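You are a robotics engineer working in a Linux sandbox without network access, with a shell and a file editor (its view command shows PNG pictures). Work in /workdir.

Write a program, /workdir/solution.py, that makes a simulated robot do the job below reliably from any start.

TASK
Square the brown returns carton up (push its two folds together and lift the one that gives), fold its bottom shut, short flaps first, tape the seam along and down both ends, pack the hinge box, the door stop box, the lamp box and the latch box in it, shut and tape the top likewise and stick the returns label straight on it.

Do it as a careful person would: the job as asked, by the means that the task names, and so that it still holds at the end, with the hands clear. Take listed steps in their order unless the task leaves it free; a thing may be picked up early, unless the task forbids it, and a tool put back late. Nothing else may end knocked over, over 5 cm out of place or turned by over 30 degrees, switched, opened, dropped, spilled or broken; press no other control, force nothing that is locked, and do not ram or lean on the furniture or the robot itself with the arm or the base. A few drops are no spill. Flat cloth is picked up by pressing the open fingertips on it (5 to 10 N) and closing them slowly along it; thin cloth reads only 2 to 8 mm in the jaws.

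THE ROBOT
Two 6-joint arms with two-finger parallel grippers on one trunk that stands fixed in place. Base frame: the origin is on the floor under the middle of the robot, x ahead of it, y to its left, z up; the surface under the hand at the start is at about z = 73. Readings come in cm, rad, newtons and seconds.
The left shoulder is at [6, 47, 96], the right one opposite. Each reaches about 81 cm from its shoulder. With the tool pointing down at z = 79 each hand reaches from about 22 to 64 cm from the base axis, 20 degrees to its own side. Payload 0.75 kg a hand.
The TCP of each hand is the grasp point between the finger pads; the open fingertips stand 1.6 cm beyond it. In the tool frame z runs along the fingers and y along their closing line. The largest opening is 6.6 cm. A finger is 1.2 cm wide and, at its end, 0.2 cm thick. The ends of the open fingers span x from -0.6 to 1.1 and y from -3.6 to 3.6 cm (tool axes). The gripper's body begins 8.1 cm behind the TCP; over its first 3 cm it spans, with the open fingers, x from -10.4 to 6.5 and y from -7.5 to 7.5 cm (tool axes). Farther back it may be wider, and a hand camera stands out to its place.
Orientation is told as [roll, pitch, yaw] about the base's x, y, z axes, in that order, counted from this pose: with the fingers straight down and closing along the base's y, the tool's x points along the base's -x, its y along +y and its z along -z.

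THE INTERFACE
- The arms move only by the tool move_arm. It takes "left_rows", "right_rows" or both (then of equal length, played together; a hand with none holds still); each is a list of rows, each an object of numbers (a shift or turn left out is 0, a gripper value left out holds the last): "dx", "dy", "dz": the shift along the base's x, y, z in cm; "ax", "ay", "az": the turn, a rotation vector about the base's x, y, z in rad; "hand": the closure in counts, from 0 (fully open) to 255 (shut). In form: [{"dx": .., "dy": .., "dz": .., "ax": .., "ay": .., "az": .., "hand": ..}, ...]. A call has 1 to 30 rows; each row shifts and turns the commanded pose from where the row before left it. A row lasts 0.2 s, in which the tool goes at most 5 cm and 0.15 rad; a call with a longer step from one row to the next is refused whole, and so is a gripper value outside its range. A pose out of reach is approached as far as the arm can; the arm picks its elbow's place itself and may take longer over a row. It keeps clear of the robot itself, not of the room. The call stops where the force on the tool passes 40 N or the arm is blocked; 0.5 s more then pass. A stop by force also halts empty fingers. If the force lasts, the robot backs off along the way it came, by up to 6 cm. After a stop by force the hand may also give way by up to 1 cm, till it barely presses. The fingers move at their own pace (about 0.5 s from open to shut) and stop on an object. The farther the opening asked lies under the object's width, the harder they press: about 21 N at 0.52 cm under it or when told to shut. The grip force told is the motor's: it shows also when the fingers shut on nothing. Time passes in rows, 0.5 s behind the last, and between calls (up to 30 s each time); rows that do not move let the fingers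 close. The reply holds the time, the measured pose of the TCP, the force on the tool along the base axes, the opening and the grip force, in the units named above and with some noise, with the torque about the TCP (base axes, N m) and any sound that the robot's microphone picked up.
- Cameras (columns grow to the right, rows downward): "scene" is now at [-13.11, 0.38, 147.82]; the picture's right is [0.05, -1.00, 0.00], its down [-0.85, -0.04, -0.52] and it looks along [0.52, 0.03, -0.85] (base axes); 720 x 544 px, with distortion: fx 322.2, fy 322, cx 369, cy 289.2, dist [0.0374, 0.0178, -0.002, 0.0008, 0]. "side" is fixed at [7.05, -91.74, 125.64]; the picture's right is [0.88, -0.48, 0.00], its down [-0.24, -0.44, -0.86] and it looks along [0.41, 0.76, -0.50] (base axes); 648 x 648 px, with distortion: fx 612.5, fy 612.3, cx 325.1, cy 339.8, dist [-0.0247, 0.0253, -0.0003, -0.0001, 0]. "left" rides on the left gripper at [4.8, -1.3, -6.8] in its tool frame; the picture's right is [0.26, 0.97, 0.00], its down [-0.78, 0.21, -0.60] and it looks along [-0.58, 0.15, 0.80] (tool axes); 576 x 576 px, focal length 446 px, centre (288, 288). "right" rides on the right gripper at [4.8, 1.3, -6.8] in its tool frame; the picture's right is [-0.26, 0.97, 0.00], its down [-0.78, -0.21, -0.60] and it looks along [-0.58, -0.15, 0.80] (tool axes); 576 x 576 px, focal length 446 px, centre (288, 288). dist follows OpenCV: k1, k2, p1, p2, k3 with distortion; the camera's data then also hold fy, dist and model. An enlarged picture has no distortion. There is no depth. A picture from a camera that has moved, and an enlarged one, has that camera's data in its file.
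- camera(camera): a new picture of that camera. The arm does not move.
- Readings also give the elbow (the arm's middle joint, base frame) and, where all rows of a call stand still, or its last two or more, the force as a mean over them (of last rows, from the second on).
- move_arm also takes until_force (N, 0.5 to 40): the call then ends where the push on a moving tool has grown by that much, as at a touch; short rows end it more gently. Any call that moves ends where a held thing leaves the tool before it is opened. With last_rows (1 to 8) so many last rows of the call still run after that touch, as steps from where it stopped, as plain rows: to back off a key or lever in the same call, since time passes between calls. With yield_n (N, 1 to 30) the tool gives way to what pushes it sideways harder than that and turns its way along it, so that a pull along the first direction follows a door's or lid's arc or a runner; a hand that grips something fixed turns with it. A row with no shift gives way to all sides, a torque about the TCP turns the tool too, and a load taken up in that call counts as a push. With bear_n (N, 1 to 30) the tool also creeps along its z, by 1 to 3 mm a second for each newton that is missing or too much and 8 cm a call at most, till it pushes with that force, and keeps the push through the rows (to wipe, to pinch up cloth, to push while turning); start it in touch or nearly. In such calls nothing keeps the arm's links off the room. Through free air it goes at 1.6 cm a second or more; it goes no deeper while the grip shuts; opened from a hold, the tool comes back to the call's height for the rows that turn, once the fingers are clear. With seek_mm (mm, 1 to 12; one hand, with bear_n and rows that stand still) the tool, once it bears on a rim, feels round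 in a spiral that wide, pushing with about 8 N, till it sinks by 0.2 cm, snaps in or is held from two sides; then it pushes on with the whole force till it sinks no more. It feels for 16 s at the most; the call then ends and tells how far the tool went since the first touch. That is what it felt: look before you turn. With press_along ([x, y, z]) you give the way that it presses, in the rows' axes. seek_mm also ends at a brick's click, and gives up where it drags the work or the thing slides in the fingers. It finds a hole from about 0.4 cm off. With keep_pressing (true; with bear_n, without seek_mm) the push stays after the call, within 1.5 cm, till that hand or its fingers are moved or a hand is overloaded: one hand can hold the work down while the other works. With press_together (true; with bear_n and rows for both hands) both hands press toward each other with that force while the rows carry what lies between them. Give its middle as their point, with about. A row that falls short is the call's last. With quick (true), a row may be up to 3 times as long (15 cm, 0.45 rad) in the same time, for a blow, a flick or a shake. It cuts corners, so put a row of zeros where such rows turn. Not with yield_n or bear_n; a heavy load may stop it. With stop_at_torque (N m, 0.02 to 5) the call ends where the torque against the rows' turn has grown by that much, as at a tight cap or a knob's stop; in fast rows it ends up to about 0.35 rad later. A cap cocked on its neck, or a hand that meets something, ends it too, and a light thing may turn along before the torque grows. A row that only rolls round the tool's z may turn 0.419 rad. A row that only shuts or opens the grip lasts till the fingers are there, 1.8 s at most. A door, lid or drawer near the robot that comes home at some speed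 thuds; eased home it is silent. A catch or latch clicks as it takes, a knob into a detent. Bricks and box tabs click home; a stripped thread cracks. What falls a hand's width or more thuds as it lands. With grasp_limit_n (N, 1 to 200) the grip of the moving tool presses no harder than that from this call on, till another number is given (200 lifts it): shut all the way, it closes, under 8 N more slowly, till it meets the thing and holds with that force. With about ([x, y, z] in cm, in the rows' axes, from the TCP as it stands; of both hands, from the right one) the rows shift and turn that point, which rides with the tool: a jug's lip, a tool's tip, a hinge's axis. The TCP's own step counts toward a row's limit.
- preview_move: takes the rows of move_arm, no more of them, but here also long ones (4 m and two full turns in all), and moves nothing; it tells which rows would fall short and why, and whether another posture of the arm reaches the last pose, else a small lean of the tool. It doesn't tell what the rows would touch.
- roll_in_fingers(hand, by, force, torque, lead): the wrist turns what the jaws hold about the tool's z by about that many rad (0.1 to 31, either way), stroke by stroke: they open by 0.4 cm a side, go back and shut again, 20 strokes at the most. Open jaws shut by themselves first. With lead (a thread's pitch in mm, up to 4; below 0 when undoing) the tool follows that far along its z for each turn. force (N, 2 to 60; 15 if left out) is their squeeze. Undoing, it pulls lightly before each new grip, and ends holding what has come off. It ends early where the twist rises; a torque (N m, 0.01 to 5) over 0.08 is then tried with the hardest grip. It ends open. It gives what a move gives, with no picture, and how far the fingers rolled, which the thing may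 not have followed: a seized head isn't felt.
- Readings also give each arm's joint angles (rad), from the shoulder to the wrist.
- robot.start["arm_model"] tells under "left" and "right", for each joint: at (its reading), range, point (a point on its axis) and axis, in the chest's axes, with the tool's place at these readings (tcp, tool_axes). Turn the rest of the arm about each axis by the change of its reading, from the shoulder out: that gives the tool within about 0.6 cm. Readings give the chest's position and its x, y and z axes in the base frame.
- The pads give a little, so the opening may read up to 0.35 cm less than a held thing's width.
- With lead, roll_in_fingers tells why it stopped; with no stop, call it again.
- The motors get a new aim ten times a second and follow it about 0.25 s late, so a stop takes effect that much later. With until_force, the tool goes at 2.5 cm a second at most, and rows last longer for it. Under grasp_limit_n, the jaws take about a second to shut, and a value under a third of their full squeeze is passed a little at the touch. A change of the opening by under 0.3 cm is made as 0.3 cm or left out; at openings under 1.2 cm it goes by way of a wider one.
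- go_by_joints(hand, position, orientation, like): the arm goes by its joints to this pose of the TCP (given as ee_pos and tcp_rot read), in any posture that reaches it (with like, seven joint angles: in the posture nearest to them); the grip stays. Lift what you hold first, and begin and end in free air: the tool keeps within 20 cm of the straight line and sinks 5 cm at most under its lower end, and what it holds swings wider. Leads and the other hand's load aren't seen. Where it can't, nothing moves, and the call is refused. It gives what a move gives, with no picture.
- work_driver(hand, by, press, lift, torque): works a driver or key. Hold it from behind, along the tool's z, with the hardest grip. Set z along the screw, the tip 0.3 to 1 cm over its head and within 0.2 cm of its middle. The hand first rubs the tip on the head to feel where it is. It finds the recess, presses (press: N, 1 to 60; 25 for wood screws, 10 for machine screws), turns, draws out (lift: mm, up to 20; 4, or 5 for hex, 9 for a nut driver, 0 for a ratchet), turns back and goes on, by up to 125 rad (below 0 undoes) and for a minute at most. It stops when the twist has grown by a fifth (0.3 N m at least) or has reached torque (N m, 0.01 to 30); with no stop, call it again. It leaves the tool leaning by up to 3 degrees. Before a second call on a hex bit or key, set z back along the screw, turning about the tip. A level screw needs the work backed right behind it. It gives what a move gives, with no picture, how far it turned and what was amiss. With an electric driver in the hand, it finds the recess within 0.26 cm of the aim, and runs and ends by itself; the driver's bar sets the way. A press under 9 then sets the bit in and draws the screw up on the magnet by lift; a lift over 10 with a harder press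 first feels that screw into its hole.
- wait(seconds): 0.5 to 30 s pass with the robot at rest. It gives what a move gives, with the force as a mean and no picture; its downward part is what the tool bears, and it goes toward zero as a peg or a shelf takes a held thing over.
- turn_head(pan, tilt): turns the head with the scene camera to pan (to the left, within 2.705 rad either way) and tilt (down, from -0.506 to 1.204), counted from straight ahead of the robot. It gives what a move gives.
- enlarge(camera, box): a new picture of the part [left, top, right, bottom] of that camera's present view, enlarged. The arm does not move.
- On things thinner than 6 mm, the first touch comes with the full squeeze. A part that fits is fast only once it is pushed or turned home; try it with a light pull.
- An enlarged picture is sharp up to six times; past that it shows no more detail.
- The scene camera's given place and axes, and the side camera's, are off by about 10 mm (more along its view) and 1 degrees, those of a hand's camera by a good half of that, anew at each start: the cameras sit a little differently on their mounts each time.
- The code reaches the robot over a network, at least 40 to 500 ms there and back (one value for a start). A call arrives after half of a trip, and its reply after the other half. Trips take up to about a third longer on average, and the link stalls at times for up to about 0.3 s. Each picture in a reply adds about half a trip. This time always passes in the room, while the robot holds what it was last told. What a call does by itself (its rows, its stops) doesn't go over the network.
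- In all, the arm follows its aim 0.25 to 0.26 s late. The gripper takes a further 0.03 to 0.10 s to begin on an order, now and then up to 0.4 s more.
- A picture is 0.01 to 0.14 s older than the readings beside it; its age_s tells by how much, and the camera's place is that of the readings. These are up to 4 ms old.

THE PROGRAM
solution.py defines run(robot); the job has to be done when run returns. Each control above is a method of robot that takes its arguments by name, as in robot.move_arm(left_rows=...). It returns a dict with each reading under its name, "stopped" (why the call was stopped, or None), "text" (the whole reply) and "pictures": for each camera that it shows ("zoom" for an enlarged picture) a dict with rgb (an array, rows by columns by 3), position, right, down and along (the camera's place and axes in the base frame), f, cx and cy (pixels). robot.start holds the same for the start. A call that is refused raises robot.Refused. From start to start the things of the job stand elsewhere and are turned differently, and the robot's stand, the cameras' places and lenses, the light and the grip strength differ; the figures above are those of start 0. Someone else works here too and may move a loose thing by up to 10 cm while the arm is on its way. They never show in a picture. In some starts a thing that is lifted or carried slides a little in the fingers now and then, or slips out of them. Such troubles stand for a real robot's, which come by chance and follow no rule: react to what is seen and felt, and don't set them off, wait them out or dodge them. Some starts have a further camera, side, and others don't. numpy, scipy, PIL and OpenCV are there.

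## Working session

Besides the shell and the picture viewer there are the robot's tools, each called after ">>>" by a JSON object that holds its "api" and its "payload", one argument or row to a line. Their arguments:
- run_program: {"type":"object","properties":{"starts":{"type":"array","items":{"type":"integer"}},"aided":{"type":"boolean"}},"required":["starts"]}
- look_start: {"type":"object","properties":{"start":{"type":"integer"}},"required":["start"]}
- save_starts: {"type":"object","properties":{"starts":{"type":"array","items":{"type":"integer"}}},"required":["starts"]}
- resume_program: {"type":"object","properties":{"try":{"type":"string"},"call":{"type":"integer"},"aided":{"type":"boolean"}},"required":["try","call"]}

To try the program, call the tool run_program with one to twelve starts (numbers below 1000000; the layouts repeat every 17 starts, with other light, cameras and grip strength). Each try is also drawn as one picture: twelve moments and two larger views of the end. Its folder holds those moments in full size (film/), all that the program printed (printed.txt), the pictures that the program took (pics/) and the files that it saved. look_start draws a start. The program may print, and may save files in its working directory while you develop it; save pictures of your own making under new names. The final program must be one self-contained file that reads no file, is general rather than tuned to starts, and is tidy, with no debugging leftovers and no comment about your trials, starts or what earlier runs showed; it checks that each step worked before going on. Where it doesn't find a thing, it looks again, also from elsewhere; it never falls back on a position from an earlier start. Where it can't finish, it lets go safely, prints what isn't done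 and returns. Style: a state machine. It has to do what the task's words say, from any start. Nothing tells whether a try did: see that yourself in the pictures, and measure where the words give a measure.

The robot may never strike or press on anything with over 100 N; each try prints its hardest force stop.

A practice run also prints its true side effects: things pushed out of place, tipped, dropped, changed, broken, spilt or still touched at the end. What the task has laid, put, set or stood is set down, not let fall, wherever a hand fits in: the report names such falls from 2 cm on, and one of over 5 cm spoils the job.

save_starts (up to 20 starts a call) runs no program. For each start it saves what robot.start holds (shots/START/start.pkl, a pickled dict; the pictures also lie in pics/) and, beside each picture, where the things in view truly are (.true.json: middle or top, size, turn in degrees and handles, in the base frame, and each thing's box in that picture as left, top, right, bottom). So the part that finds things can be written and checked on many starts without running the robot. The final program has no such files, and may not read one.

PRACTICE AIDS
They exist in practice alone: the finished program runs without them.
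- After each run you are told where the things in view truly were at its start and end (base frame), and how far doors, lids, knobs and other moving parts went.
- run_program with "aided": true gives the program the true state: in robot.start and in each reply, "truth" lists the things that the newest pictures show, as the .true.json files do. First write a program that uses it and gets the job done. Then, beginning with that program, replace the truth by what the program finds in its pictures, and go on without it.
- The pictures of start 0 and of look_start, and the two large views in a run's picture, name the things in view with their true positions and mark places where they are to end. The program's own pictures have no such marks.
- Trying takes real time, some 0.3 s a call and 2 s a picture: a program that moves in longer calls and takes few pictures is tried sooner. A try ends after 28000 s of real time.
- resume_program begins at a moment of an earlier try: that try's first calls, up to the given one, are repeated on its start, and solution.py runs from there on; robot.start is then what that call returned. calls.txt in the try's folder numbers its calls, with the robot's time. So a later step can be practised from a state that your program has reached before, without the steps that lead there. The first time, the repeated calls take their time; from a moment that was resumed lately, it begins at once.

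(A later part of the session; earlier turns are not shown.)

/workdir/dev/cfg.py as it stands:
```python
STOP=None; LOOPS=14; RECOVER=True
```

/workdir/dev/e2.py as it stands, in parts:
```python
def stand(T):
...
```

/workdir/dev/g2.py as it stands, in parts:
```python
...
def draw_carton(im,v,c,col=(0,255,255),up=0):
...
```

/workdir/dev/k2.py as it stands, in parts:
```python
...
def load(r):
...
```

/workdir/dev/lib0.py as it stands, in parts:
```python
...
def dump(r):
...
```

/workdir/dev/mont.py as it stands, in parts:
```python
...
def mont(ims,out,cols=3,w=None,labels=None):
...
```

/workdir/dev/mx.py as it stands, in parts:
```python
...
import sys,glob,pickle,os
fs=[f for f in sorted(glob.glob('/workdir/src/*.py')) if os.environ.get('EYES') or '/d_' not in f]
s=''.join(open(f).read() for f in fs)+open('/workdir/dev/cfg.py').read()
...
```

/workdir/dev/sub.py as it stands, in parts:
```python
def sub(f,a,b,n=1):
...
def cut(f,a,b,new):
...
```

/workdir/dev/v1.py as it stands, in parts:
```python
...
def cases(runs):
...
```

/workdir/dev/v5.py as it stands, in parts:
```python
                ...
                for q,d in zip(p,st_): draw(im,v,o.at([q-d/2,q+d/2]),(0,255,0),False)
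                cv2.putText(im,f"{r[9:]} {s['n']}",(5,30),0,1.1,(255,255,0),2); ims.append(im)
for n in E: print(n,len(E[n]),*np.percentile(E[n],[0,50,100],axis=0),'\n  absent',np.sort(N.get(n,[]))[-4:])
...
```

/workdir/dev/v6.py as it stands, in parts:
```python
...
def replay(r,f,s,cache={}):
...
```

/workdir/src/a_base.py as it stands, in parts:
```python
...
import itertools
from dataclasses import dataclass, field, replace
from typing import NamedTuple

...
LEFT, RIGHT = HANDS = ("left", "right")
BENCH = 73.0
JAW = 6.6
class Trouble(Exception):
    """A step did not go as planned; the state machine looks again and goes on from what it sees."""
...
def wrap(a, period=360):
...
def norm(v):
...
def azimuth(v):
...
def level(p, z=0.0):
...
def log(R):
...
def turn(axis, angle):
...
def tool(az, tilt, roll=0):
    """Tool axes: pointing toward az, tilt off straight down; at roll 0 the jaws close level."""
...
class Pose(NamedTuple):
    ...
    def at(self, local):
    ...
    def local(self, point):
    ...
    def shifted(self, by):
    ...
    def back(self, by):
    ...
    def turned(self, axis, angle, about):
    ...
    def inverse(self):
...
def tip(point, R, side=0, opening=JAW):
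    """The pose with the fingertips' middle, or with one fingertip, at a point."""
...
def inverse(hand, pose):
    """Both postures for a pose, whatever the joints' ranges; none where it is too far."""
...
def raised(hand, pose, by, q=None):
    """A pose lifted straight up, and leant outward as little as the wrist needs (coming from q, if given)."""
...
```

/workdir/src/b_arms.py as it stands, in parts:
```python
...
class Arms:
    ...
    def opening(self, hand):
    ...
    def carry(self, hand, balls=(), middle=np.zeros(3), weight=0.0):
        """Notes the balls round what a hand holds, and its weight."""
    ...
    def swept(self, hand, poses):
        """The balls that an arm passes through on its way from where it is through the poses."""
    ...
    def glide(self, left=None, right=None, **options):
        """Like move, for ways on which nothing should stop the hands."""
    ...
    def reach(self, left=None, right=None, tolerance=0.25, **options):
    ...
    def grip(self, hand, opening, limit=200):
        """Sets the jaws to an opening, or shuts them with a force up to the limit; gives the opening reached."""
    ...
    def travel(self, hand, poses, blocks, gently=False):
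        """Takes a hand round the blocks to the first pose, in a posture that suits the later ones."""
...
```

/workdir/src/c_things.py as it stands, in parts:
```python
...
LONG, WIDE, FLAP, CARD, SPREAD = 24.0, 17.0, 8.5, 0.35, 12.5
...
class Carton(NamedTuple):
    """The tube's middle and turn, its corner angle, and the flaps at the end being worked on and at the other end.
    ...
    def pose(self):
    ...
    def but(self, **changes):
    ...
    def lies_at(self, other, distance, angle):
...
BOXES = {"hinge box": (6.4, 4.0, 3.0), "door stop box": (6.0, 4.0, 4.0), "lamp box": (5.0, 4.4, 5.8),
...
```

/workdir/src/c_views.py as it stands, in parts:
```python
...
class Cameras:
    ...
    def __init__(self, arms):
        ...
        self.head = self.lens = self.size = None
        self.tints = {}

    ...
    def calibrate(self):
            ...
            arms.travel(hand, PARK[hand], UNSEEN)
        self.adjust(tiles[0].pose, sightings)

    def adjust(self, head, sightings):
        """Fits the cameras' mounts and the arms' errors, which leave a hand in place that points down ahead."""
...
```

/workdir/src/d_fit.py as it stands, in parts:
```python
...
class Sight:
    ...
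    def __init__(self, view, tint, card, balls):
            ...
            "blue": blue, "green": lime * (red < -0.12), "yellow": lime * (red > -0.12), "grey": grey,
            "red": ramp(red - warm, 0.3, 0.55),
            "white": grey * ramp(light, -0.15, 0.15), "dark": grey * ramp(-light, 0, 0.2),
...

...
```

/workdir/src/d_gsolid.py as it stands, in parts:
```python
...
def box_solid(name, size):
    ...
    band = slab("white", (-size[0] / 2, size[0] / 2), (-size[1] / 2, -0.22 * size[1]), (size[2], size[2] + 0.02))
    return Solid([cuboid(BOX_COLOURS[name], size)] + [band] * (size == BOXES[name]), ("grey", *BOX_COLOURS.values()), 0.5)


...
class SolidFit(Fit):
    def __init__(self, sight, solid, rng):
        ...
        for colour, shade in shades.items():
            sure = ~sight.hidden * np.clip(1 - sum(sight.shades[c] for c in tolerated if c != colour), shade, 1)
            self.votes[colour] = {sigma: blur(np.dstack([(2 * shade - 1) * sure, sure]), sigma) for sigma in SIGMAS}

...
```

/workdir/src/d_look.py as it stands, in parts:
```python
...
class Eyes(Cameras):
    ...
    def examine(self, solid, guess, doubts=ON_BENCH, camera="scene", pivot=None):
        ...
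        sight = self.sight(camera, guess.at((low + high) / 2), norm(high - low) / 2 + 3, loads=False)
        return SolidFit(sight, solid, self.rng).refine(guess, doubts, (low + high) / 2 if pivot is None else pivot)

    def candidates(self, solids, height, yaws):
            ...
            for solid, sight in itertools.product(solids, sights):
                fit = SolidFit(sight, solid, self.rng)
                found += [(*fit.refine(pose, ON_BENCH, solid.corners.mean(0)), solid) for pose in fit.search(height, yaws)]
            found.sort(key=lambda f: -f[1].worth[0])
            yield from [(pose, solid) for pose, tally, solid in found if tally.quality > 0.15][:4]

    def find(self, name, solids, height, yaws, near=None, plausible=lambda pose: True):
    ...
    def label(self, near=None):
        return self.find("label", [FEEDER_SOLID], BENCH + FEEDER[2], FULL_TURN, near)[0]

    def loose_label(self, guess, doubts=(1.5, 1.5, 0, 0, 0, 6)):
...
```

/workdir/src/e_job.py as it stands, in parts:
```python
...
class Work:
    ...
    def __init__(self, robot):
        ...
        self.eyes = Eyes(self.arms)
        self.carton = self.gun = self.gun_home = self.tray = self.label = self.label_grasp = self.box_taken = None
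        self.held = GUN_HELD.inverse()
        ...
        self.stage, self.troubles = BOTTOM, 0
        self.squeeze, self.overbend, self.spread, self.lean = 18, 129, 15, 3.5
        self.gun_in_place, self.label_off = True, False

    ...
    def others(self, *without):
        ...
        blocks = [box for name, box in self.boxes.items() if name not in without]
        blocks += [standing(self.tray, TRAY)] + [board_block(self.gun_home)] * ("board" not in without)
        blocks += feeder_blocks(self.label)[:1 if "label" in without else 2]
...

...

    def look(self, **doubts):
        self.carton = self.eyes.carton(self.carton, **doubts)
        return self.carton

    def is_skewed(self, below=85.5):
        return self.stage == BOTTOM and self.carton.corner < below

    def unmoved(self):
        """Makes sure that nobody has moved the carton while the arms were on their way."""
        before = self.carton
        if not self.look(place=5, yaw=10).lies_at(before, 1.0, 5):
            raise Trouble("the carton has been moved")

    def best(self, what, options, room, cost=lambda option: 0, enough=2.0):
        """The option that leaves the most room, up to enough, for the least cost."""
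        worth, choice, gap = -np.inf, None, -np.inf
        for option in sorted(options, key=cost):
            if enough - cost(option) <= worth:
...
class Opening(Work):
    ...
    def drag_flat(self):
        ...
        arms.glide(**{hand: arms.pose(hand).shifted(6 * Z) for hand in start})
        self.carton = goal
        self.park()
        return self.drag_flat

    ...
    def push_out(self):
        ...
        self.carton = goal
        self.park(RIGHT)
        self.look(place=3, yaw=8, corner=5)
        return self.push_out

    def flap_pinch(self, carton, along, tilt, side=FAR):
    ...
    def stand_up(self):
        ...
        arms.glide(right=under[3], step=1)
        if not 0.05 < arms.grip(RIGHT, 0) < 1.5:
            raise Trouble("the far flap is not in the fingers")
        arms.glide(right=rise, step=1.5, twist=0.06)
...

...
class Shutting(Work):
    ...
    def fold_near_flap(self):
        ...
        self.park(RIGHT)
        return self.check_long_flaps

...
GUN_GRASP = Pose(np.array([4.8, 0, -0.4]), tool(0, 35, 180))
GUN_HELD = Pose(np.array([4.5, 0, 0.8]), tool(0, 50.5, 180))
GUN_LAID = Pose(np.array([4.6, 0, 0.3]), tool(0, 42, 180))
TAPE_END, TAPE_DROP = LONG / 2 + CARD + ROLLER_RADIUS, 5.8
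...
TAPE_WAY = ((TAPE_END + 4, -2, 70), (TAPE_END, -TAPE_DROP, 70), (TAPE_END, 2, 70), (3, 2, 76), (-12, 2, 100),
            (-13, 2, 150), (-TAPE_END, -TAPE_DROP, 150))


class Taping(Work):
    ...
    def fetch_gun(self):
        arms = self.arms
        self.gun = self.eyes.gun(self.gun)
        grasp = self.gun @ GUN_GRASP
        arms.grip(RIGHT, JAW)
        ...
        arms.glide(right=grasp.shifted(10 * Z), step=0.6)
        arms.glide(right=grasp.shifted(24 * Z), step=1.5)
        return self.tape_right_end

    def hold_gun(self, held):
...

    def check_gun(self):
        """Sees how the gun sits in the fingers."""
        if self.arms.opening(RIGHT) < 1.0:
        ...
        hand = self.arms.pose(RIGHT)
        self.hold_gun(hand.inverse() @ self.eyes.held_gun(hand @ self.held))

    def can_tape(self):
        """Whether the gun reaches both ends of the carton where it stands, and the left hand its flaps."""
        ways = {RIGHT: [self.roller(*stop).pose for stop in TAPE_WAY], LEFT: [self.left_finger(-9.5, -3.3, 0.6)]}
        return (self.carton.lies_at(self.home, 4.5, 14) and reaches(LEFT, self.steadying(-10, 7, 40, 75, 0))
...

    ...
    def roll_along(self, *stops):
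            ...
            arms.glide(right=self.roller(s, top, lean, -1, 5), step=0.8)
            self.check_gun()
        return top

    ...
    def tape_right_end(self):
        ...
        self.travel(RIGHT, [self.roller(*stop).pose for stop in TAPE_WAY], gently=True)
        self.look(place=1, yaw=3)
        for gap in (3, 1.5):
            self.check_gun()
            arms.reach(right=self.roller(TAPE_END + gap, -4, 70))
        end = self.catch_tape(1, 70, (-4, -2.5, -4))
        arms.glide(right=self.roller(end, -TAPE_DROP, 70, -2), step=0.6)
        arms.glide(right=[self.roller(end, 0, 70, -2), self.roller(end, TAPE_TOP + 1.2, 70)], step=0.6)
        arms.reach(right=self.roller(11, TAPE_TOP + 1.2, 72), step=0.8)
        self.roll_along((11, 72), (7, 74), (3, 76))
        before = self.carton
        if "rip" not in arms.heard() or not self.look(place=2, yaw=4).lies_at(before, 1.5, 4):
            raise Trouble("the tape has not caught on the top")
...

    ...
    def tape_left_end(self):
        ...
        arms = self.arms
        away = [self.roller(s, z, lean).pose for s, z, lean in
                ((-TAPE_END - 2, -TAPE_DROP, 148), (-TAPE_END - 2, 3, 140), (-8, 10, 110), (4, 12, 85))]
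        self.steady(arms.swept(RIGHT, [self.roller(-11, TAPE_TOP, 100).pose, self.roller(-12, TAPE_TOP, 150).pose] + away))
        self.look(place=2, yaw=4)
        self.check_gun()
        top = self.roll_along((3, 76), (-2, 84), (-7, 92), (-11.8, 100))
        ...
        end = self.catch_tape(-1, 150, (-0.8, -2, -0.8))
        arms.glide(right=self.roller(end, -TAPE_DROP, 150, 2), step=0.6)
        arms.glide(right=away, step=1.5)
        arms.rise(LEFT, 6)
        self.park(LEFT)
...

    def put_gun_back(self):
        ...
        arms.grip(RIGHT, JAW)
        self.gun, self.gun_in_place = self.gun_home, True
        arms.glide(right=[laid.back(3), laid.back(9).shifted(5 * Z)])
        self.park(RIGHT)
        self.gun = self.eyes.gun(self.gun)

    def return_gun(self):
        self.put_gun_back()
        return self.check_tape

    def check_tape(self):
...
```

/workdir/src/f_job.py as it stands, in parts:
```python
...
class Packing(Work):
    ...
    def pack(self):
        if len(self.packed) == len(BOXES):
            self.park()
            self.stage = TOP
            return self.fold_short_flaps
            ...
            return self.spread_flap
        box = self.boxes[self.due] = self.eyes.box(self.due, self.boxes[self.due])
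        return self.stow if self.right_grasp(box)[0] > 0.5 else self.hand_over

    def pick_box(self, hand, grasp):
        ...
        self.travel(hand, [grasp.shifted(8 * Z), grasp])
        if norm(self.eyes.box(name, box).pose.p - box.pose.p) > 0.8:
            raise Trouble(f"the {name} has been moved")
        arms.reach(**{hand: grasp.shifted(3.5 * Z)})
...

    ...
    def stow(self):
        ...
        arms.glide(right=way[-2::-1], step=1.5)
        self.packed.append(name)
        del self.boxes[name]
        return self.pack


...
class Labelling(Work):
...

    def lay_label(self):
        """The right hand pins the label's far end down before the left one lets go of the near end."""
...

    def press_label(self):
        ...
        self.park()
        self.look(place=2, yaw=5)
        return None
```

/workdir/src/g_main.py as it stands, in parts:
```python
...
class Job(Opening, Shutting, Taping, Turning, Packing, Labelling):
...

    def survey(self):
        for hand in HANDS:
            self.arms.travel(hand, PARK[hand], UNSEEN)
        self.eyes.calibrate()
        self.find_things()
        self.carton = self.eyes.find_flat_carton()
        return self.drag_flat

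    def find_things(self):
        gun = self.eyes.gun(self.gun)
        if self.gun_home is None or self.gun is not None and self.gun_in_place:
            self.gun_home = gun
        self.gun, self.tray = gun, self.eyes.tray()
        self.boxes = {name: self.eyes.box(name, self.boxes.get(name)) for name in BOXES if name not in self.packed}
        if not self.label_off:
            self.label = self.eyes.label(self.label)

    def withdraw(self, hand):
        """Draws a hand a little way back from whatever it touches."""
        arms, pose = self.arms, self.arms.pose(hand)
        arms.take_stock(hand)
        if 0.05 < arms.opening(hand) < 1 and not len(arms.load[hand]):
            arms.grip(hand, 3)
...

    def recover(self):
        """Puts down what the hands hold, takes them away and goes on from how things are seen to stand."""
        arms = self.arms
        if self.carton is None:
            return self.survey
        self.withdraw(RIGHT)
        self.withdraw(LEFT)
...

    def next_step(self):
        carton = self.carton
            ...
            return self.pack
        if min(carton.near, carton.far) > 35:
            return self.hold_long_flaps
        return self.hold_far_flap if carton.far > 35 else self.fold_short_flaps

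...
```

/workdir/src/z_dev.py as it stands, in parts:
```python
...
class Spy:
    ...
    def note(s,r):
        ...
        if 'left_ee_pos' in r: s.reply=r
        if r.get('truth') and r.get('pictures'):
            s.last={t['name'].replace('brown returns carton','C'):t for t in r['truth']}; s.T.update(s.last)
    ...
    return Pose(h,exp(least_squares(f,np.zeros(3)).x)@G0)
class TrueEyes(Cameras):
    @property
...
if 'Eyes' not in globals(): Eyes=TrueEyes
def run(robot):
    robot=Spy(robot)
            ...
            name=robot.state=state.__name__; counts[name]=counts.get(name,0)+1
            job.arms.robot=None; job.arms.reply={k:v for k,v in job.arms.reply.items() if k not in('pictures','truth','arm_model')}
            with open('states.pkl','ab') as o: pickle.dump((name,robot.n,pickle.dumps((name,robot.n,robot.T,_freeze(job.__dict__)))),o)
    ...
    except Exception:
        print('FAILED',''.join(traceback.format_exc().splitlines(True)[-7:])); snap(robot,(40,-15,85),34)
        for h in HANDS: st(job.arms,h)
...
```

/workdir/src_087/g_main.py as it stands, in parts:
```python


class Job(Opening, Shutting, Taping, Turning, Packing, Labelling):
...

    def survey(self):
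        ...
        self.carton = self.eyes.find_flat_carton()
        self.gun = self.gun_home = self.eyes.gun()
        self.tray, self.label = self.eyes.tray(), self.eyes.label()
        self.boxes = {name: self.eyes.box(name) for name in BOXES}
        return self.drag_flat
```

View /workdir/v/a.png

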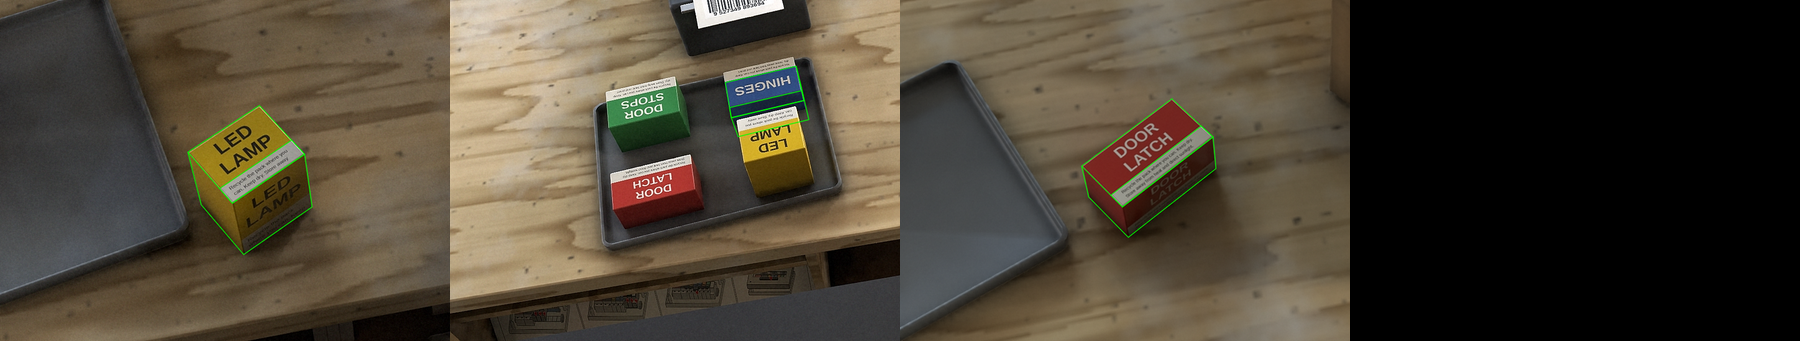

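```bash
cd /workdir; cp -r src src_097; python3 - <<'E'
exec(open('/workdir/dev/sub.py').read())
sub('d_gsolid','for c in tolerated if c != colour)','for c in tolerated if c not in shades)')
sub('d_gsolid','("grey", *BOX_COLOURS.values()), 0.5)','("grey", "shadow", *BOX_COLOURS.values()), 0.5)')
sub('d_fit','"red": ramp(red - warm, 0.3, 0.55),','"red": ramp(red - warm, 0.3, 0.55), "shadow": ramp(-light, 0.7, 1),')
sub('d_look','''        return SolidFit(sight, solid, self.rng).refine(guess, doubts, (low + high) / 2 if pivot is None else pivot)
''','''        fit = SolidFit(sight, solid, self.rng)
        guesses = [guess, guess.turned(Z, 180, guess.p) if solid.parts[0].colour in BOX_COLOURS.values() else guess]
        return max((fit.refine(g, doubts, (low + high) / 2 if pivot is None else pivot) for g in guesses),
                   key=lambda found: found[1].worth[0])
''')
sub('d_look','''        return self.find("label", [FEEDER_SOLID], BENCH + FEEDER[2], FULL_TURN, near)[0]
''','''        pose = self.find("label", [FEEDER_SOLID], BENCH + FEEDER[2], FULL_TURN, near)[0]
        return self.loose_label(pose, (0.5, 0.5, 0, 0, 0, 2)) or pose
''')
# ---- work
sub('e_job','self.carton = self.gun = self.gun_home = self.tray = self.label = self.label_grasp = self.box_taken = None','self.carton = self.gun = self.gun_home = self.board = self.tray = self.label = None\n        self.label_grasp = self.box_taken = None')
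sub('e_job','self.gun_in_place, self.label_off = True, False','self.gun_in_place, self.taped, self.label_off = True, False, False')
sub('e_job','[board_block(self.gun_home)] * ("board" not in without)','[self.board] * ("board" not in without)')
sub('e_job','''    def look(self, **doubts):
        self.carton = self.eyes.carton(self.carton, **doubts)
        return self.carton
''','''    def look(self, **doubts):
        if self.taped or self.stage in (TURNING, LABELLING):
            doubts.update(flaps=0, corner=1)
        self.carton = self.eyes.carton(self.carton, **doubts)
        return self.carton

    def find_gun(self):
        """The gun's home is where it was first seen, or where someone else has put it since."""
        self.gun = self.eyes.gun(self.gun)
        if self.gun_home is None or self.gun_in_place and norm(self.gun.p - self.gun_home.p) > 3.5:
            self.gun_home = self.gun

    def find_box(self, name):
        elsewhere = gun_blocks(self.gun) + [standing(Pose(level(self.carton.pose.p, BENCH), turn(Z, self.carton.yaw)), (LONG, WIDE, 9))]
        self.boxes[name] = self.eyes.box(name, self.boxes.get(name), self.tray, elsewhere)
        return self.boxes[name]
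''')
sub('e_job','self.squeeze, self.overbend, self.spread, self.lean = 18,','self.squeeze, self.overbend, self.spread, self.lean = 20,')
sub('e_job','''        self.carton = goal
        self.park()
        return self.drag_flat''','''        self.carton = goal
        self.park()
        return self.drag_flat''')
sub('e_job','GUN_HELD = Pose(np.array([4.5, 0, 0.8]), tool(0, 50.5, 180))','GUN_HELD = Pose(np.array([4.7, 0, -0.4]), tool(0, 48, 180))')
sub('e_job','GUN_LAID = Pose(np.array([4.6, 0, 0.3]), tool(0, 42, 180))','GUN_LAID = Pose(np.array([4.7, 0, -0.2]), tool(0, 42, 180))')
sub('e_job','''            (-13, 2, 150), (-TAPE_END, -TAPE_DROP, 150))
''','''            (-13, 2, 150), (-TAPE_END, -TAPE_DROP, 150))
TAPE_AWAY = ((-TAPE_END - 1.5, -TAPE_DROP, 150), (-TAPE_END - 1.5, 3, 146), (-8, 10, 110), (4, 12, 85))
''')
sub('e_job','''        self.gun = self.eyes.gun(self.gun)
        grasp = self.gun @ GUN_GRASP''','''        self.find_gun()
        grasp = self.gun @ GUN_GRASP''')
sub('e_job','''        arms.glide(right=grasp.shifted(24 * Z), step=1.5)
        return self.tape_right_end
''','''        arms.glide(right=grasp.shifted(24 * Z), step=1.5)
        return self.return_gun if self.taped else self.tape_right_end
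''')
sub('e_job','''    def check_gun(self):
        """Sees how the gun sits in the fingers."""''','''    def check_gun(self, droop=2.5):
        """Sees how the gun sits in the fingers."""''')
sub('e_job','self.eyes.held_gun(hand @ self.held))','self.eyes.held_gun(hand @ self.held, droop))')
sub('e_job','[self.roller(*stop).pose for stop in TAPE_WAY], LEFT:','[self.roller(*stop).pose for stop in TAPE_WAY + TAPE_AWAY], LEFT:')
sub('e_job','''        self.look(place=1, yaw=3)
        for gap in (3, 1.5):
            self.check_gun()
''','''        self.look(place=1, yaw=3, corner=1, flaps=2)
        for gap, droop in ((3, 8), (1.5, 2.5)):
            self.check_gun(droop)
''')
sub('e_job','''        arms.glide(right=self.roller(end, -TAPE_DROP, 70, -2), step=0.6)
        arms.glide(right=[self.roller(end, 0, 70, -2), self.roller(end, TAPE_TOP + 1.2, 70)], step=0.6)
''','''        arms.glide(right=[self.roller(end - deeper, z, 70, -3) for deeper, z in ((0.2, -TAPE_DROP), (0.7, -3), (0.9, 0))], step=0.5)
        arms.glide(right=self.roller(end - 0.4, TAPE_TOP + 1.2, 70), step=0.6)
''')
sub('e_job','not self.look(place=2, yaw=4).lies_at(before, 1.5, 4)','not self.look(place=2, yaw=4, corner=1, flaps=2).lies_at(before, 2.5, 6)')
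sub('e_job','''        away = [self.roller(s, z, lean).pose for s, z, lean in
                ((-TAPE_END - 2, -TAPE_DROP, 148), (-TAPE_END - 2, 3, 140), (-8, 10, 110), (4, 12, 85))]
        self.steady(arms.swept(RIGHT, [self.roller(-11, TAPE_TOP, 100).pose, self.roller(-12, TAPE_TOP, 150).pose] + away))
        self.look(place=2, yaw=4)
''','''        self.steady(arms.swept(RIGHT, [self.roller(*stop).pose for stop in TAPE_WAY[4:] + TAPE_AWAY]))
        self.look(place=2, yaw=4, corner=1, flaps=2)
''')
sub('e_job','''        arms.glide(right=self.roller(end, -TAPE_DROP, 150, 2), step=0.6)
        arms.glide(right=away, step=1.5)
''','''        arms.glide(right=self.roller(end + 0.5, -TAPE_DROP, 150, 2), step=0.6)
        self.carton, self.taped = self.carton.but(near=89, far=89), True
        arms.glide(right=[self.roller(*stop) for stop in TAPE_AWAY], step=1.5)
''')
sub('e_job','''        self.check_gun()
        off = level(''','''        self.check_gun(6)
        off = level(''')
sub('e_job','''        self.gun, self.gun_in_place = self.gun_home, True
        arms.glide(right=[laid.back(3), laid.back(9).shifted(5 * Z)])
        self.park(RIGHT)
        self.gun = self.eyes.gun(self.gun)

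    def return_gun(self):
        self.put_gun_back()
        return self.check_tape
''','''        self.gun = self.gun_home
        arms.glide(right=[laid.back(3), laid.back(9).shifted(5 * Z)])
        self.park(RIGHT)

    def gun_is_back(self):
        self.find_gun()
        off = self.gun_home.inverse() @ self.gun
        self.gun_in_place = norm(off.at(GUN_MIDDLE) - GUN_MIDDLE) < 3.5 and abs(azimuth(off.R[:, 0])) < 18
        return self.gun_in_place

    def return_gun(self):
        self.put_gun_back()
        return self.check_tape if self.gun_is_back() else self.fetch_gun
''')
sub('e_job','''        self.park(RIGHT)
        if not (right_end and self.eyes.taped_seam(carton)):
''','''        self.park(RIGHT)
        self.taped = False
        if not (right_end and self.eyes.taped_seam(carton)):
''')
# ---- packing
sub('f_job','box = self.boxes[self.due] = self.eyes.box(self.due, self.boxes[self.due])\n        return self.stow if self.right_grasp(box)[0] > 0.5','return self.stow if self.right_grasp(self.find_box(self.due))[0] > 0.5')
sub('f_job','''        if norm(self.eyes.box(name, box).pose.p - box.pose.p) > 0.8:
''','''        seen = self.eyes.box_below(hand, name, box)
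        if seen is None or norm(seen.pose.p - box.pose.p) > 0.9:
''')
sub('f_job','''        self.packed.append(name)
        del self.boxes[name]
        return self.pack
''','''        self.look_inside()
        if name not in self.packed:
            raise Trouble(f"the {name} is not in the carton")
        self.park(RIGHT)
        return self.pack

    def look_inside(self):
        """Sees from above which boxes are in the carton."""
        lid = self.carton.lid
        self.arms.grip(RIGHT, JAW)
        self.travel(RIGHT, raised(RIGHT, tip(lid.at((6, 0, 12)), tool(self.carton.yaw + 180, 0)), 0))
        self.packed = self.eyes.contents(self.carton)
        self.boxes = {name: box for name, box in self.boxes.items() if name not in self.packed}
''')
sub('f_job','''        if len(self.packed) == len(BOXES):
            self.park()
''','''        if len(self.packed) == len(BOXES):
''')
cut('f_job','    def lay_label(self):','        arms.grip(RIGHT, 0)\n        self.travel(RIGHT, [self.dab(4, 0, 6)','''    def label_error(self):
        """The label's pose as seen from where it is to lie on the carton, or None if it is not there."""
        place = self.carton.lid @ Pose(np.array([0, LABEL_ACROSS, FACE]), np.eye(3))
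        seen = self.eyes.loose_label(place)
        return seen and place.inverse() @ seen

    def lower_label(self):
        """Lets the label's far end down on the carton, and lifts and turns it till it lies straight."""
        arms = self.arms
        lay = self.label_poses(*self.label_grasp)[1]
        for last in (False, False, True):
            arms.reach(left=lay.shifted(9 * Z), step=1)
            arms.reach(left=lay, step=0.7)
            error = self.label_error()
            if error is None and self.eyes.loose_label(self.label):
                arms.carry(LEFT)
                self.label_off = False
                raise Trouble("the label has stayed on the feeder")
            if last or error is None or abs(azimuth(error.R[:, 0])) < 2.5 and abs(error.p[1]) < 0.6:
                return lay
            arms.glide(left=lay.shifted(9 * Z), step=0.7)
            middle = self.carton.lid.at(error.p + LABEL_ACROSS * Y)
            lay = lay.turned(Z, -azimuth(error.R[:, 0]), middle).shifted(-self.carton.lid.R @ level(error.p))

    def lay_label(self):
        """The right hand pins the label's far end down before the left one lets go of the near end."""
        arms = self.arms
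        lay = self.label_poses(*self.label_grasp)[1]
        self.travel(LEFT, [lay.shifted(11 * Z), lay], "label", gently=True)
        e = self.look(place=3, yaw=8).e
        lay = self.lower_label()
        arms.carry(LEFT)
''')
sub('f_job','''        self.look(place=2, yaw=5)
        return None
''','''        self.look(place=2, yaw=5)
        error = self.label_error()
        if error is None or abs(azimuth(error.R[:, 0])) > 6:
            print("Not done: the label does not lie straight on the carton.")
        return None
''')
sub('f_job','''        arms = self.arms
        for opening, stations in''','''        arms = self.arms
        if norm(arms.pose(RIGHT).p - self.dab(0, 0).p) > 10:
            self.travel(RIGHT, [self.dab(2, 0, 6), self.dab(2, 0)], "label")
        for opening, stations in''')
s=open('/workdir/src/g_main.py').read()
a,b=s.index('    def survey(self):'),s.index('    def withdraw(')
s=s[:a]+'''    def survey(self):
        for hand in HANDS:
            self.arms.travel(hand, PARK[hand], UNSEEN)
        self.eyes.calibrate()
        return self.take_in

    def take_in(self):
        self.carton = self.eyes.find_flat_carton()
        self.find_things()
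        self.board = board_block(self.gun)
        return self.drag_flat

    def find_things(self):
        self.find_gun()
        for name in BOXES:
            if name not in self.packed:
                self.find_box(name)
        self.tray = self.eyes.tray(self.tray, self.boxes.values())
        if not self.label_off:
            self.label = self.eyes.label(self.label)

'''+s[b:]
a,b=s.index('    def recover(self):'),s.index('    def next_step(')
s=s[:a]+'''    def clear_hands(self):
        """Puts down what the hands hold and takes them away."""
        arms = self.arms
        if self.gun is None and arms.opening(RIGHT) > 1:
            self.park(LEFT)
            self.put_gun_back()
        for hand in HANDS:
            if len(arms.load[hand]) and self.stage == PACKING and arms.opening(hand) > 2:
                self.put_box_back(hand)
            arms.carry(hand)
        self.park()

    def recover(self):
        """Frees the hands, and goes on from how things are seen to stand."""
        if self.board is None:
            return self.take_in if self.eyes.calibrated else self.survey
        self.withdraw(RIGHT)
        self.withdraw(LEFT)
        if self.label_off and len(self.arms.load[LEFT]):
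            return self.lay_label
        self.clear_hands()
        self.carton = self.eyes.carton_anyhow(self.carton)
        if self.stage == PACKING and self.box_taken and abs(self.carton.roll) < 45:
            self.look_inside()
            self.park(RIGHT)
        self.find_things()
        return self.next_step()

'''+s[b:]
s=s.replace('''        if min(carton.near, carton.far) > 35:
            return self.hold_long_flaps
''','''        if self.taped:
            return self.check_tape if self.gun_is_back() else self.fetch_gun
        if min(carton.near, carton.far) > 35:
            return self.hold_long_flaps
''')
s+='''
    def give_up(self):
        print("Not done:", "; ".join(LEFT_TO_DO[self.stage:]) + ".")
        try:
            if self.board is not None:
                self.withdraw(RIGHT)
                self.withdraw(LEFT)
                self.clear_hands()
        except Trouble as trouble:
            print(f"The hands are not clear: {trouble}")


def run(robot):
    job, visits = Job(robot), Counter()
    state = job.survey
    while state:
        visits[state.__name__, job.stage] += 1
        if job.troubles > MOST_TROUBLES or max(visits.values()) > MOST_VISITS:
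            return job.give_up()
        state = job.step(state)
'''
open('/workdir/src/g_main.py','w').write(s)
sub('a_base','from dataclasses import dataclass, field, replace\n','from collections import Counter\n')
sub('c_views','self.tints = {}','self.tints, self.calibrated = {}, False')
sub('c_views','        self.adjust(tiles[0].pose, sightings)\n','        self.adjust(tiles[0].pose, sightings)\n        self.calibrated = True\n')
s=open('/workdir/src/z_dev.py').read()
a,b=s.index('class TrueEyes'),s.index('def run(robot):')
s=s[:a]+'''class TrueEyes(Cameras): pass
_Eyes=Eyes
def _f(x,n=1): return '('+' '.join(f'{v:.{n}f}' for v in x)+')'
class Eyes(_Eyes):
    @property
    def robot(s): return s.arms.robot
    def calibrate(s):
        _Eyes.calibrate(s); print('    calibrated',*[np.degrees(s.arms.offset[h]) for h in HANDS],[_f(t,2) for t in s.tints.values()])
    def fit_carton(s,*a,**k):
        r=_Eyes.fit_carton(s,*a,**k); s.q=getattr(s,'q',[])+[r[1].quality]; return r
    def _carton(s,f,guess,*a,**k):
        s.q=[]; c=None; n=s.robot.n+1
        with open('looks.pkl','ab') as o: pickle.dump((n,f.__name__,tuple(guess),k,s.card),o)
        try: c=f(s,guess,*a,**k); return c
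        finally:
            e=''
            if s.robot.last:
                t,up=true_carton(s.robot.last,c or guess); d=np.array(c or guess)-t; d[7:9]*=min(t.near,t.far)<35
                if (abs(d[:9])>[.5,.5,1.5,5,2.5,7,7,12,12]).any() or abs(up)>.6: e=f'ERR {_f(d[:9])} up {up:.1f}'
            print(f'    carton n={n}',cs_(c).split('|')[0] if c else None,f'q{max(s.q+[-1]):.2f}',e)
    def carton(s,guess,**k): return s._carton(_Eyes.carton,guess,**k)
    def carton_anyhow(s,guess): return s._carton(_Eyes.carton_anyhow,guess)
    def examine(s,solid,guess,*a,**k):
        p,T=_Eyes.examine(s,solid,guess,*a,**k); c=solid.parts[0].colour; e=''
        name={'orange':'blue tape gun','white':'returns label','grey':'spares tray',**{v:k for k,v in BOX_COLOURS.items()}}.get(c); t=s.robot.last.get(name)
        if t and 'centre' in t:
            if c=='orange': G=true_gun(t,p.R); e='err roller '+_f(G.local(p.at(ROLLER))-ROLLER)+_f(np.degrees(log(G.R.T@p.R)))
            else: e='err '+_f([*(p.p-t['centre'])[:2],wrap(azimuth(p.R[:,0])-t['yaw'],90)])
        if c=='orange' and 1<s.arms.opening(RIGHT)<3: h=p.inverse()@s.arms.pose(RIGHT); e+=' held '+_f(h.p)+_f(np.degrees(log(GUN_HELD.R@h.R.T)))
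        print(f'    see n={s.robot.n} {k.get("camera","")} {name or c} {_f(p.p)} {azimuth(p.R[:,0]):.0f} moved {norm(p.p-guess.p):.1f} q{T.quality:.2f} a{T.area[0]:.0f}',e); return p,T
    def tape_shows(s,*a):
        r=_Eyes.tape_shows(s,*a); print('    tape',_f(r*100,0)); return r
    def contents(s,c):
        r=_Eyes.contents(s,c); print(f'    inside n={s.robot.n}',r); return r
_label_error=Job.label_error
def _le(s):
    e=_label_error(s); print('    label off',e and (_f(e.p[:2]),round(float(azimuth(e.R[:,0])),1))); return e
Job.label_error=_le
'''+s[b:]
s=s.replace("job.arms.robot=None; job.arms.reply=","job.eyes.overviews={}; job.arms.robot=None; job.arms.reply=").replace("if r.get('truth') and r.get('pictures'):","if r.get('truth') is not None and r.get('pictures'):")
s=s.replace("print('FAILED',''.join(traceback.format_exc().splitlines(True)[-7:])); snap(robot,(40,-15,85),34)","print('FAILED',''.join(traceback.format_exc().splitlines(True)[-9:])); snap(robot,(40,-15,85),34)")
open('/workdir/src/z_dev.py','w').write(s)
for f in('mx','off'):
    s=open(f'/workdir/dev/{f}.py').read().replace(" if os.environ.get('EYES') or '/d_' not in f",""); open(f'/workdir/dev/{f}.py','w').write(s)
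E
python3 /tmp/a.py | tail -7; cat sm.sh lg.sh; echo "STOP=lambda n,j:n=='fold_short_flaps'; LOOPS=6; RECOVER=True; TROUBLES=3" > dev/cfg.py; python3 dev/mx.py
```

```text
9 710 tape 28 22 1 24 23 21 21 21 22 22 22 20 19 18 16
    tape (5 35 35)
9 713 tape 4 35 35
hinge box 15 [-1.15 -0.34 -0.4   0.55  0.74] [-0.06 -0.11  0.3   0.82  0.92] [0.12 0.05 1.1  0.88 0.98]
door stop box 15 [-0.23 -0.31 -0.19  0.65  0.72] [-0.08 -0.05  0.37  0.78  0.85] [0.14 0.12 0.8  0.9  0.98]
lamp box 15 [-0.3  -0.26 -0.67  0.62  0.68] [-0.05 -0.07  0.35  0.7   0.77] [0.12 0.11 1.32 0.83 0.9 ]
latch box 14 [-0.23 -0.25 -0.32  0.51  0.58] [-0.03  0.01  0.24  0.75  0.83] [0.11 0.14 0.7  0.89 0.97]
#!/bin/bash
# sm.sh [RUN] : troubles and last state of all tries of a run
R=${1:-$(ls runs | tail -1 | cut -c1-3)}; date +%d.%H:%M
for d in runs/${R}_*; do echo "## $d $(grep -a '^==' $d/log.txt | tail -1)"; grep -a -n -v '^ \|^==' $d/log.txt | cut -c1-${W:-130} | head -${N:-9}; done
#!/bin/bash
# lg.sh [RUN] : logs of all tries of the newest run (env G= grep pattern, N= last lines, W= width)
R=${1:-$(ls runs | tail -1 | cut -c1-3)}; date +%d.%H:%M
for d in runs/${R}_*; do echo "## $d"; grep -a "${G:-.}" $d/log.txt | tail -n ${N:-200} | cut -c1-${W:-170}; done
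```

```bash
cd /workdir; cat > dev/v2.py <<'E'
exec(open('/workdir/dev/v6.py').read()); np.set_printoptions(precision=1)
rng=np.random.default_rng(1); E=[]; bad=[]; t0=time.process_time(); last=None
for k,(r,f,s,tint,c,up) in enumerate(cases(RUNS)):
    if (r,s['state'])==last or k%2==0 or r[-2:] in('12','13') and 400<s['n']<700: continue
    last=r,s['state']; v,a,ey=replay(r,f,s); tap=s['state'].startswith('tape_')
    if tap: a.carry(RIGHT,np.c_[GUN_HELD.inverse().at(GUN_BALLS[:,:3]),GUN_BALLS[:,3]])
    S=ey.sight('scene'); lying=c.corner<18 and abs(c.roll)>45; shut=min(c.near,c.far)>85 and s['state'] not in('check_long_flaps',)
    d=np.array([3,3,6,0,4 if c.left<80 else 1.,*[0 if lying or shut else 8]*4,0,0,0,0.]); g=np.array(c)+rng.normal(size=13)*d*.6; g[9:]=np.round(g[9:]/90)*90
    o,T=ey.fit_carton(S,Carton(*g),3,6,d[4],0,d[5]); e=np.array(o)-c
    e[7:9]*=min(c.near,c.far)<30; E.append([*e[:9],T.quality])
    if (abs(e[:9])>[.5,.5,1.8,9,2.5,7,7,14,14]).any() or T.quality<.4:
        print(r[9:],s['n'],s['state'],e[:9],f'up {up} q {T.quality:.2f} {T.votes[0]/T.area[0]:.2f}',np.array(c[4:9]).round()); im=v.rgb.copy()
        draw_carton(im,v,o); cv2.putText(im,f"{r[9:]} {s['n']}",(5,30),0,1.1,(255,255,0),2); bad.append(im)
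E=np.array(E); np.set_printoptions(precision=2); print(len(E),(time.process_time()-t0)/len(E),'s\n',np.median(E,0),np.percentile(abs(E),[5,50,90],axis=0))
mont(bad[:12],'/workdir/v/a.png',4,400)
E
python3 dev/v2.py | cut -c1-150 | tail -40
```

```text
5 240 tape_right_end [ 0.4 -0.6 -0.4  0.  -0.1  0.   0.   0.   0. ] up 0.1 q 0.71 0.92 [92. 90. 90. 90. 90.]
5 656 tape_right_end [ 0.2 -0.5  0.4  0.  -0.1  0.   0.   0.   0. ] up -0.0 q 0.77 0.95 [88. 90. 90. 90. 90.]
187 0.3330011710481283 s
 [ 0.05 -0.08 -0.12  0.    0.35  0.    0.    0.    0.    0.75] [[0.01 0.01 0.05 0.   0.05 0.   0.   0.   0.   0.64]
 [0.13 0.1  0.28 0.   0.46 0.   0.   0.   0.   0.75]
 [0.29 0.3  0.65 0.   1.18 3.07 2.47 2.84 2.78 0.84]]
```

>>> {"api": "run_program", "payload": {
  "starts": [11,7],
  "aided": true
}}

```text
start 11: the program ran to its end; ended at 134 s after 164 calls; force stops 0; side effects: none; picture: runs/098_start11/film.png
truly, at the start (base frame, cm): brown returns carton middle [41.1, -25.9, 73.2], turned -65.0 degrees; hinge box middle [36.5, 5.3, 74.9], turned 85.0 degrees; brown returns carton inside top [37.1, -27.7, 81.8], turned -65.0 degrees; door stop box middle [37.4, 15.5, 75.4], turned 85.0 degrees; lamp box middle [28.7, 6.0, 76.3], turned 85.0 degrees; latch box middle [29.4, 16.2, 75.1], turned 85.0 degrees; returns label middle [49.1, 4.7, 80.5], turned -69.0 degrees; spares tray middle [33.0, 10.9, 73.6], turned 85.0 degrees; label feeder middle [51.6, 5.6, 76.7], turned -69.0 degrees; brown returns carton left bottom flap middle [31.5, -26.4, 73.9], turned to 0.0 degrees (shut 90.0, open 0.0); brown returns carton left wall middle [39.7, -22.7, 73.9], turned to 2.0 degrees (shut 90.0, open 0.0); brown returns carton front bottom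 flap middle [32.6, -29.8, 73.2], turned to 0.0 degrees (shut 90.0, open 0.0); brown returns carton left top flap middle [47.8, -18.9, 73.9], turned to 0.0 degrees (shut 90.0, open 0.0); brown returns carton front top flap middle [49.7, -21.9, 73.2], turned to 0.0 degrees (shut 90.0, open 0.0); brown returns carton back bottom flap middle [39.7, -45.2, 74.2], turned to 0.0 degrees (shut 90.0, open 0.0); brown returns carton back wall middle [48.2, -41.3, 74.2], turned to 178.0 degrees (shut 90.0, open 0.0)
truly, at the end (base frame, cm): brown returns carton middle [41.1, -25.9, 73.2], turned -65.0 degrees; hinge box middle [36.5, 5.3, 74.9], turned 85.0 degrees; brown returns carton inside top [37.1, -27.7, 81.8], turned -65.0 degrees; door stop box middle [37.4, 15.5, 75.4], turned 85.0 degrees; lamp box middle [28.7, 6.0, 76.3], turned 85.0 degrees; latch box middle [29.4, 16.2, 75.1], turned 85.0 degrees; returns label middle [49.1, 4.7, 80.5], turned -69.0 degrees; brown returns carton back bottom flap middle [39.7, -45.2, 74.2], turned to 0.0 degrees (shut 90.0, open 0.0); blue tape gun middle [41.5, -64.8, 75.9], turned 11.0 degrees; brown returns carton right bottom flap middle [41.5, -48.3, 73.5], turned to -0.0 degrees (shut 90.0, open 0.0); brown returns carton back wall middle [48.2, -41.3, 74.2], turned to 178.0 degrees (shut 90.0, open 0.0); brown returns carton right wall middle [49.7, -44.5, 73.5], turned to 2.0 degrees (shut 90.0, open 0.0); brown returns carton front bottom flap middle [32.6, -29.8, 73.2], turned to 0.0 degrees (shut 90.0, open 0.0); brown returns carton left bottom flap middle [31.5, -26.4, 73.9], turned to 0.0 degrees (shut 90.0, open 0.0); brown returns carton back top flap middle [56.8, -37.4, 74.2], turned to 0.0 degrees (shut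 90.0, open 0.0); brown returns carton right top flap middle [57.9, -40.7, 73.5], turned to -0.0 degrees (shut 90.0, open 0.0)
truly, parts that move: brown returns carton left bottom flap turns from 90 (shut) to 0 (open) degrees: 0 at the start, 0 to 0 on the way, 0 at the end; brown returns carton left wall turns from 90 (shut) to 0 (open) degrees: 2 at the start, 2 to 2 on the way, 2 at the end; brown returns carton front bottom flap turns from 90 (shut) to 0 (open) degrees: 0 at the start, 0 to 0 on the way, 0 at the end; brown returns carton left top flap turns from 90 (shut) to 0 (open) degrees: 0 at the start, 0 to 0 on the way, 0 at the end; brown returns carton front top flap turns from 90 (shut) to 0 (open) degrees: 0 at the start, 0 to 0 on the way, 0 at the end; brown returns carton back bottom flap turns from 90 (shut) to 0 (open) degrees: 0 at the start, 0 to 0 on the way, 0 at the end; brown returns carton back wall turns from 90 (shut) to 0 (open) degrees: 178 at the start, 178 to 178 on the way, 178 at the end; brown returns carton right bottom flap turns from 90 (shut) to 0 (open) degrees: -0 at the start, -0 to -0 on the way, -0 at the end

start 7: the program ran to its end; ended at 205 s after 155 calls; force stops 0; side effects: none; picture: runs/098_start7/film.png
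truly, at the start (base frame, cm): brown returns carton middle [45.1, -24.9, 73.2], turned -78.0 degrees; hinge box middle [42.0, 8.3, 74.9], turned 96.0 degrees; brown returns carton inside top [40.7, -25.8, 81.8], turned -78.0 degrees; door stop box middle [40.9, 18.4, 75.4], turned 96.0 degrees; lamp box middle [34.2, 7.4, 76.3], turned 96.0 degrees; latch box middle [32.9, 17.5, 75.1], turned 96.0 degrees; returns label middle [51.8, 9.9, 80.5], turned -83.0 degrees; spares tray middle [37.4, 13.0, 73.6], turned 96.0 degrees; label feeder middle [54.4, 10.2, 76.7], turned -83.0 degrees; brown returns carton front bottom flap middle [35.9, -26.8, 73.2], turned to 0.0 degrees (shut 90.0, open 0.0); brown returns carton left bottom flap middle [35.6, -23.3, 73.9], turned to 0.0 degrees (shut 90.0, open 0.0); brown returns carton back bottom flap middle [39.4, -43.5, 74.2], turned to 0.0 degrees (shut 90.0, open 0.0); brown returns carton left wall middle [44.4, -21.5, 73.9], turned to 2.0 degrees (shut 90.0, open 0.0); brown returns carton back wall middle [48.6, -41.5, 74.2], turned to 178.0 degrees (shut 90.0, open 0.0); brown returns carton right bottom flap middle [40.5, -46.8, 73.5], turned to -0.0 degrees (shut 90.0, open 0.0); brown returns carton left top flap middle [53.2, -19.6, 73.9], turned to 0.0 degrees (shut 90.0, open 0.0)
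truly, at the end (base frame, cm): brown returns carton middle [45.1, -24.9, 73.2], turned -78.0 degrees; hinge box middle [42.0, 8.3, 74.9], turned 96.0 degrees; brown returns carton inside top [40.7, -25.8, 81.8], turned -78.0 degrees; door stop box middle [40.9, 18.4, 75.4], turned 96.0 degrees; lamp box middle [34.2, 7.4, 76.3], turned 96.0 degrees; latch box middle [32.9, 17.5, 75.1], turned 96.0 degrees; returns label middle [51.8, 9.9, 80.5], turned -83.0 degrees; brown returns carton back bottom flap middle [39.4, -43.5, 74.2], turned to 0.0 degrees (shut 90.0, open 0.0); brown returns carton right bottom flap middle [40.5, -46.8, 73.5], turned to -0.0 degrees (shut 90.0, open 0.0); blue tape gun middle [47.6, -59.5, 75.9], turned -3.0 degrees; brown returns carton back wall middle [48.6, -41.5, 74.2], turned to 178.0 degrees (shut 90.0, open 0.0); brown returns carton front bottom flap middle [35.9, -26.8, 73.2], turned to 0.0 degrees (shut 90.0, open 0.0); brown returns carton left bottom flap middle [35.6, -23.3, 73.9], turned to 0.0 degrees (shut 90.0, open 0.0); brown returns carton back top flap middle [57.8, -39.6, 74.2], turned to 0.0 degrees (shut 90.0, open 0.0)
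truly, parts that move: brown returns carton front bottom flap turns from 90 (shut) to 0 (open) degrees: 0 at the start, 0 to 0 on the way, 0 at the end; brown returns carton left bottom flap turns from 90 (shut) to 0 (open) degrees: 0 at the start, 0 to 0 on the way, 0 at the end; brown returns carton back bottom flap turns from 90 (shut) to 0 (open) degrees: 0 at the start, 0 to 0 on the way, 0 at the end; brown returns carton left wall turns from 90 (shut) to 0 (open) degrees: 2 at the start, 2 to 2 on the way, 2 at the end; brown returns carton back wall turns from 90 (shut) to 0 (open) degrees: 178 at the start, 178 to 178 on the way, 178 at the end; brown returns carton right bottom flap turns from 90 (shut) to 0 (open) degrees: -0 at the start, -0 to -0 on the way, -0 at the end; brown returns carton left top flap turns from 90 (shut) to 0 (open) degrees: 0 at the start, 0 to 0 on the way, 0 at the end; brown returns carton front top flap turns from 90 (shut) to 0 (open) degrees: 0 at the start, 0 to 0 on the way, 0 at the end
```

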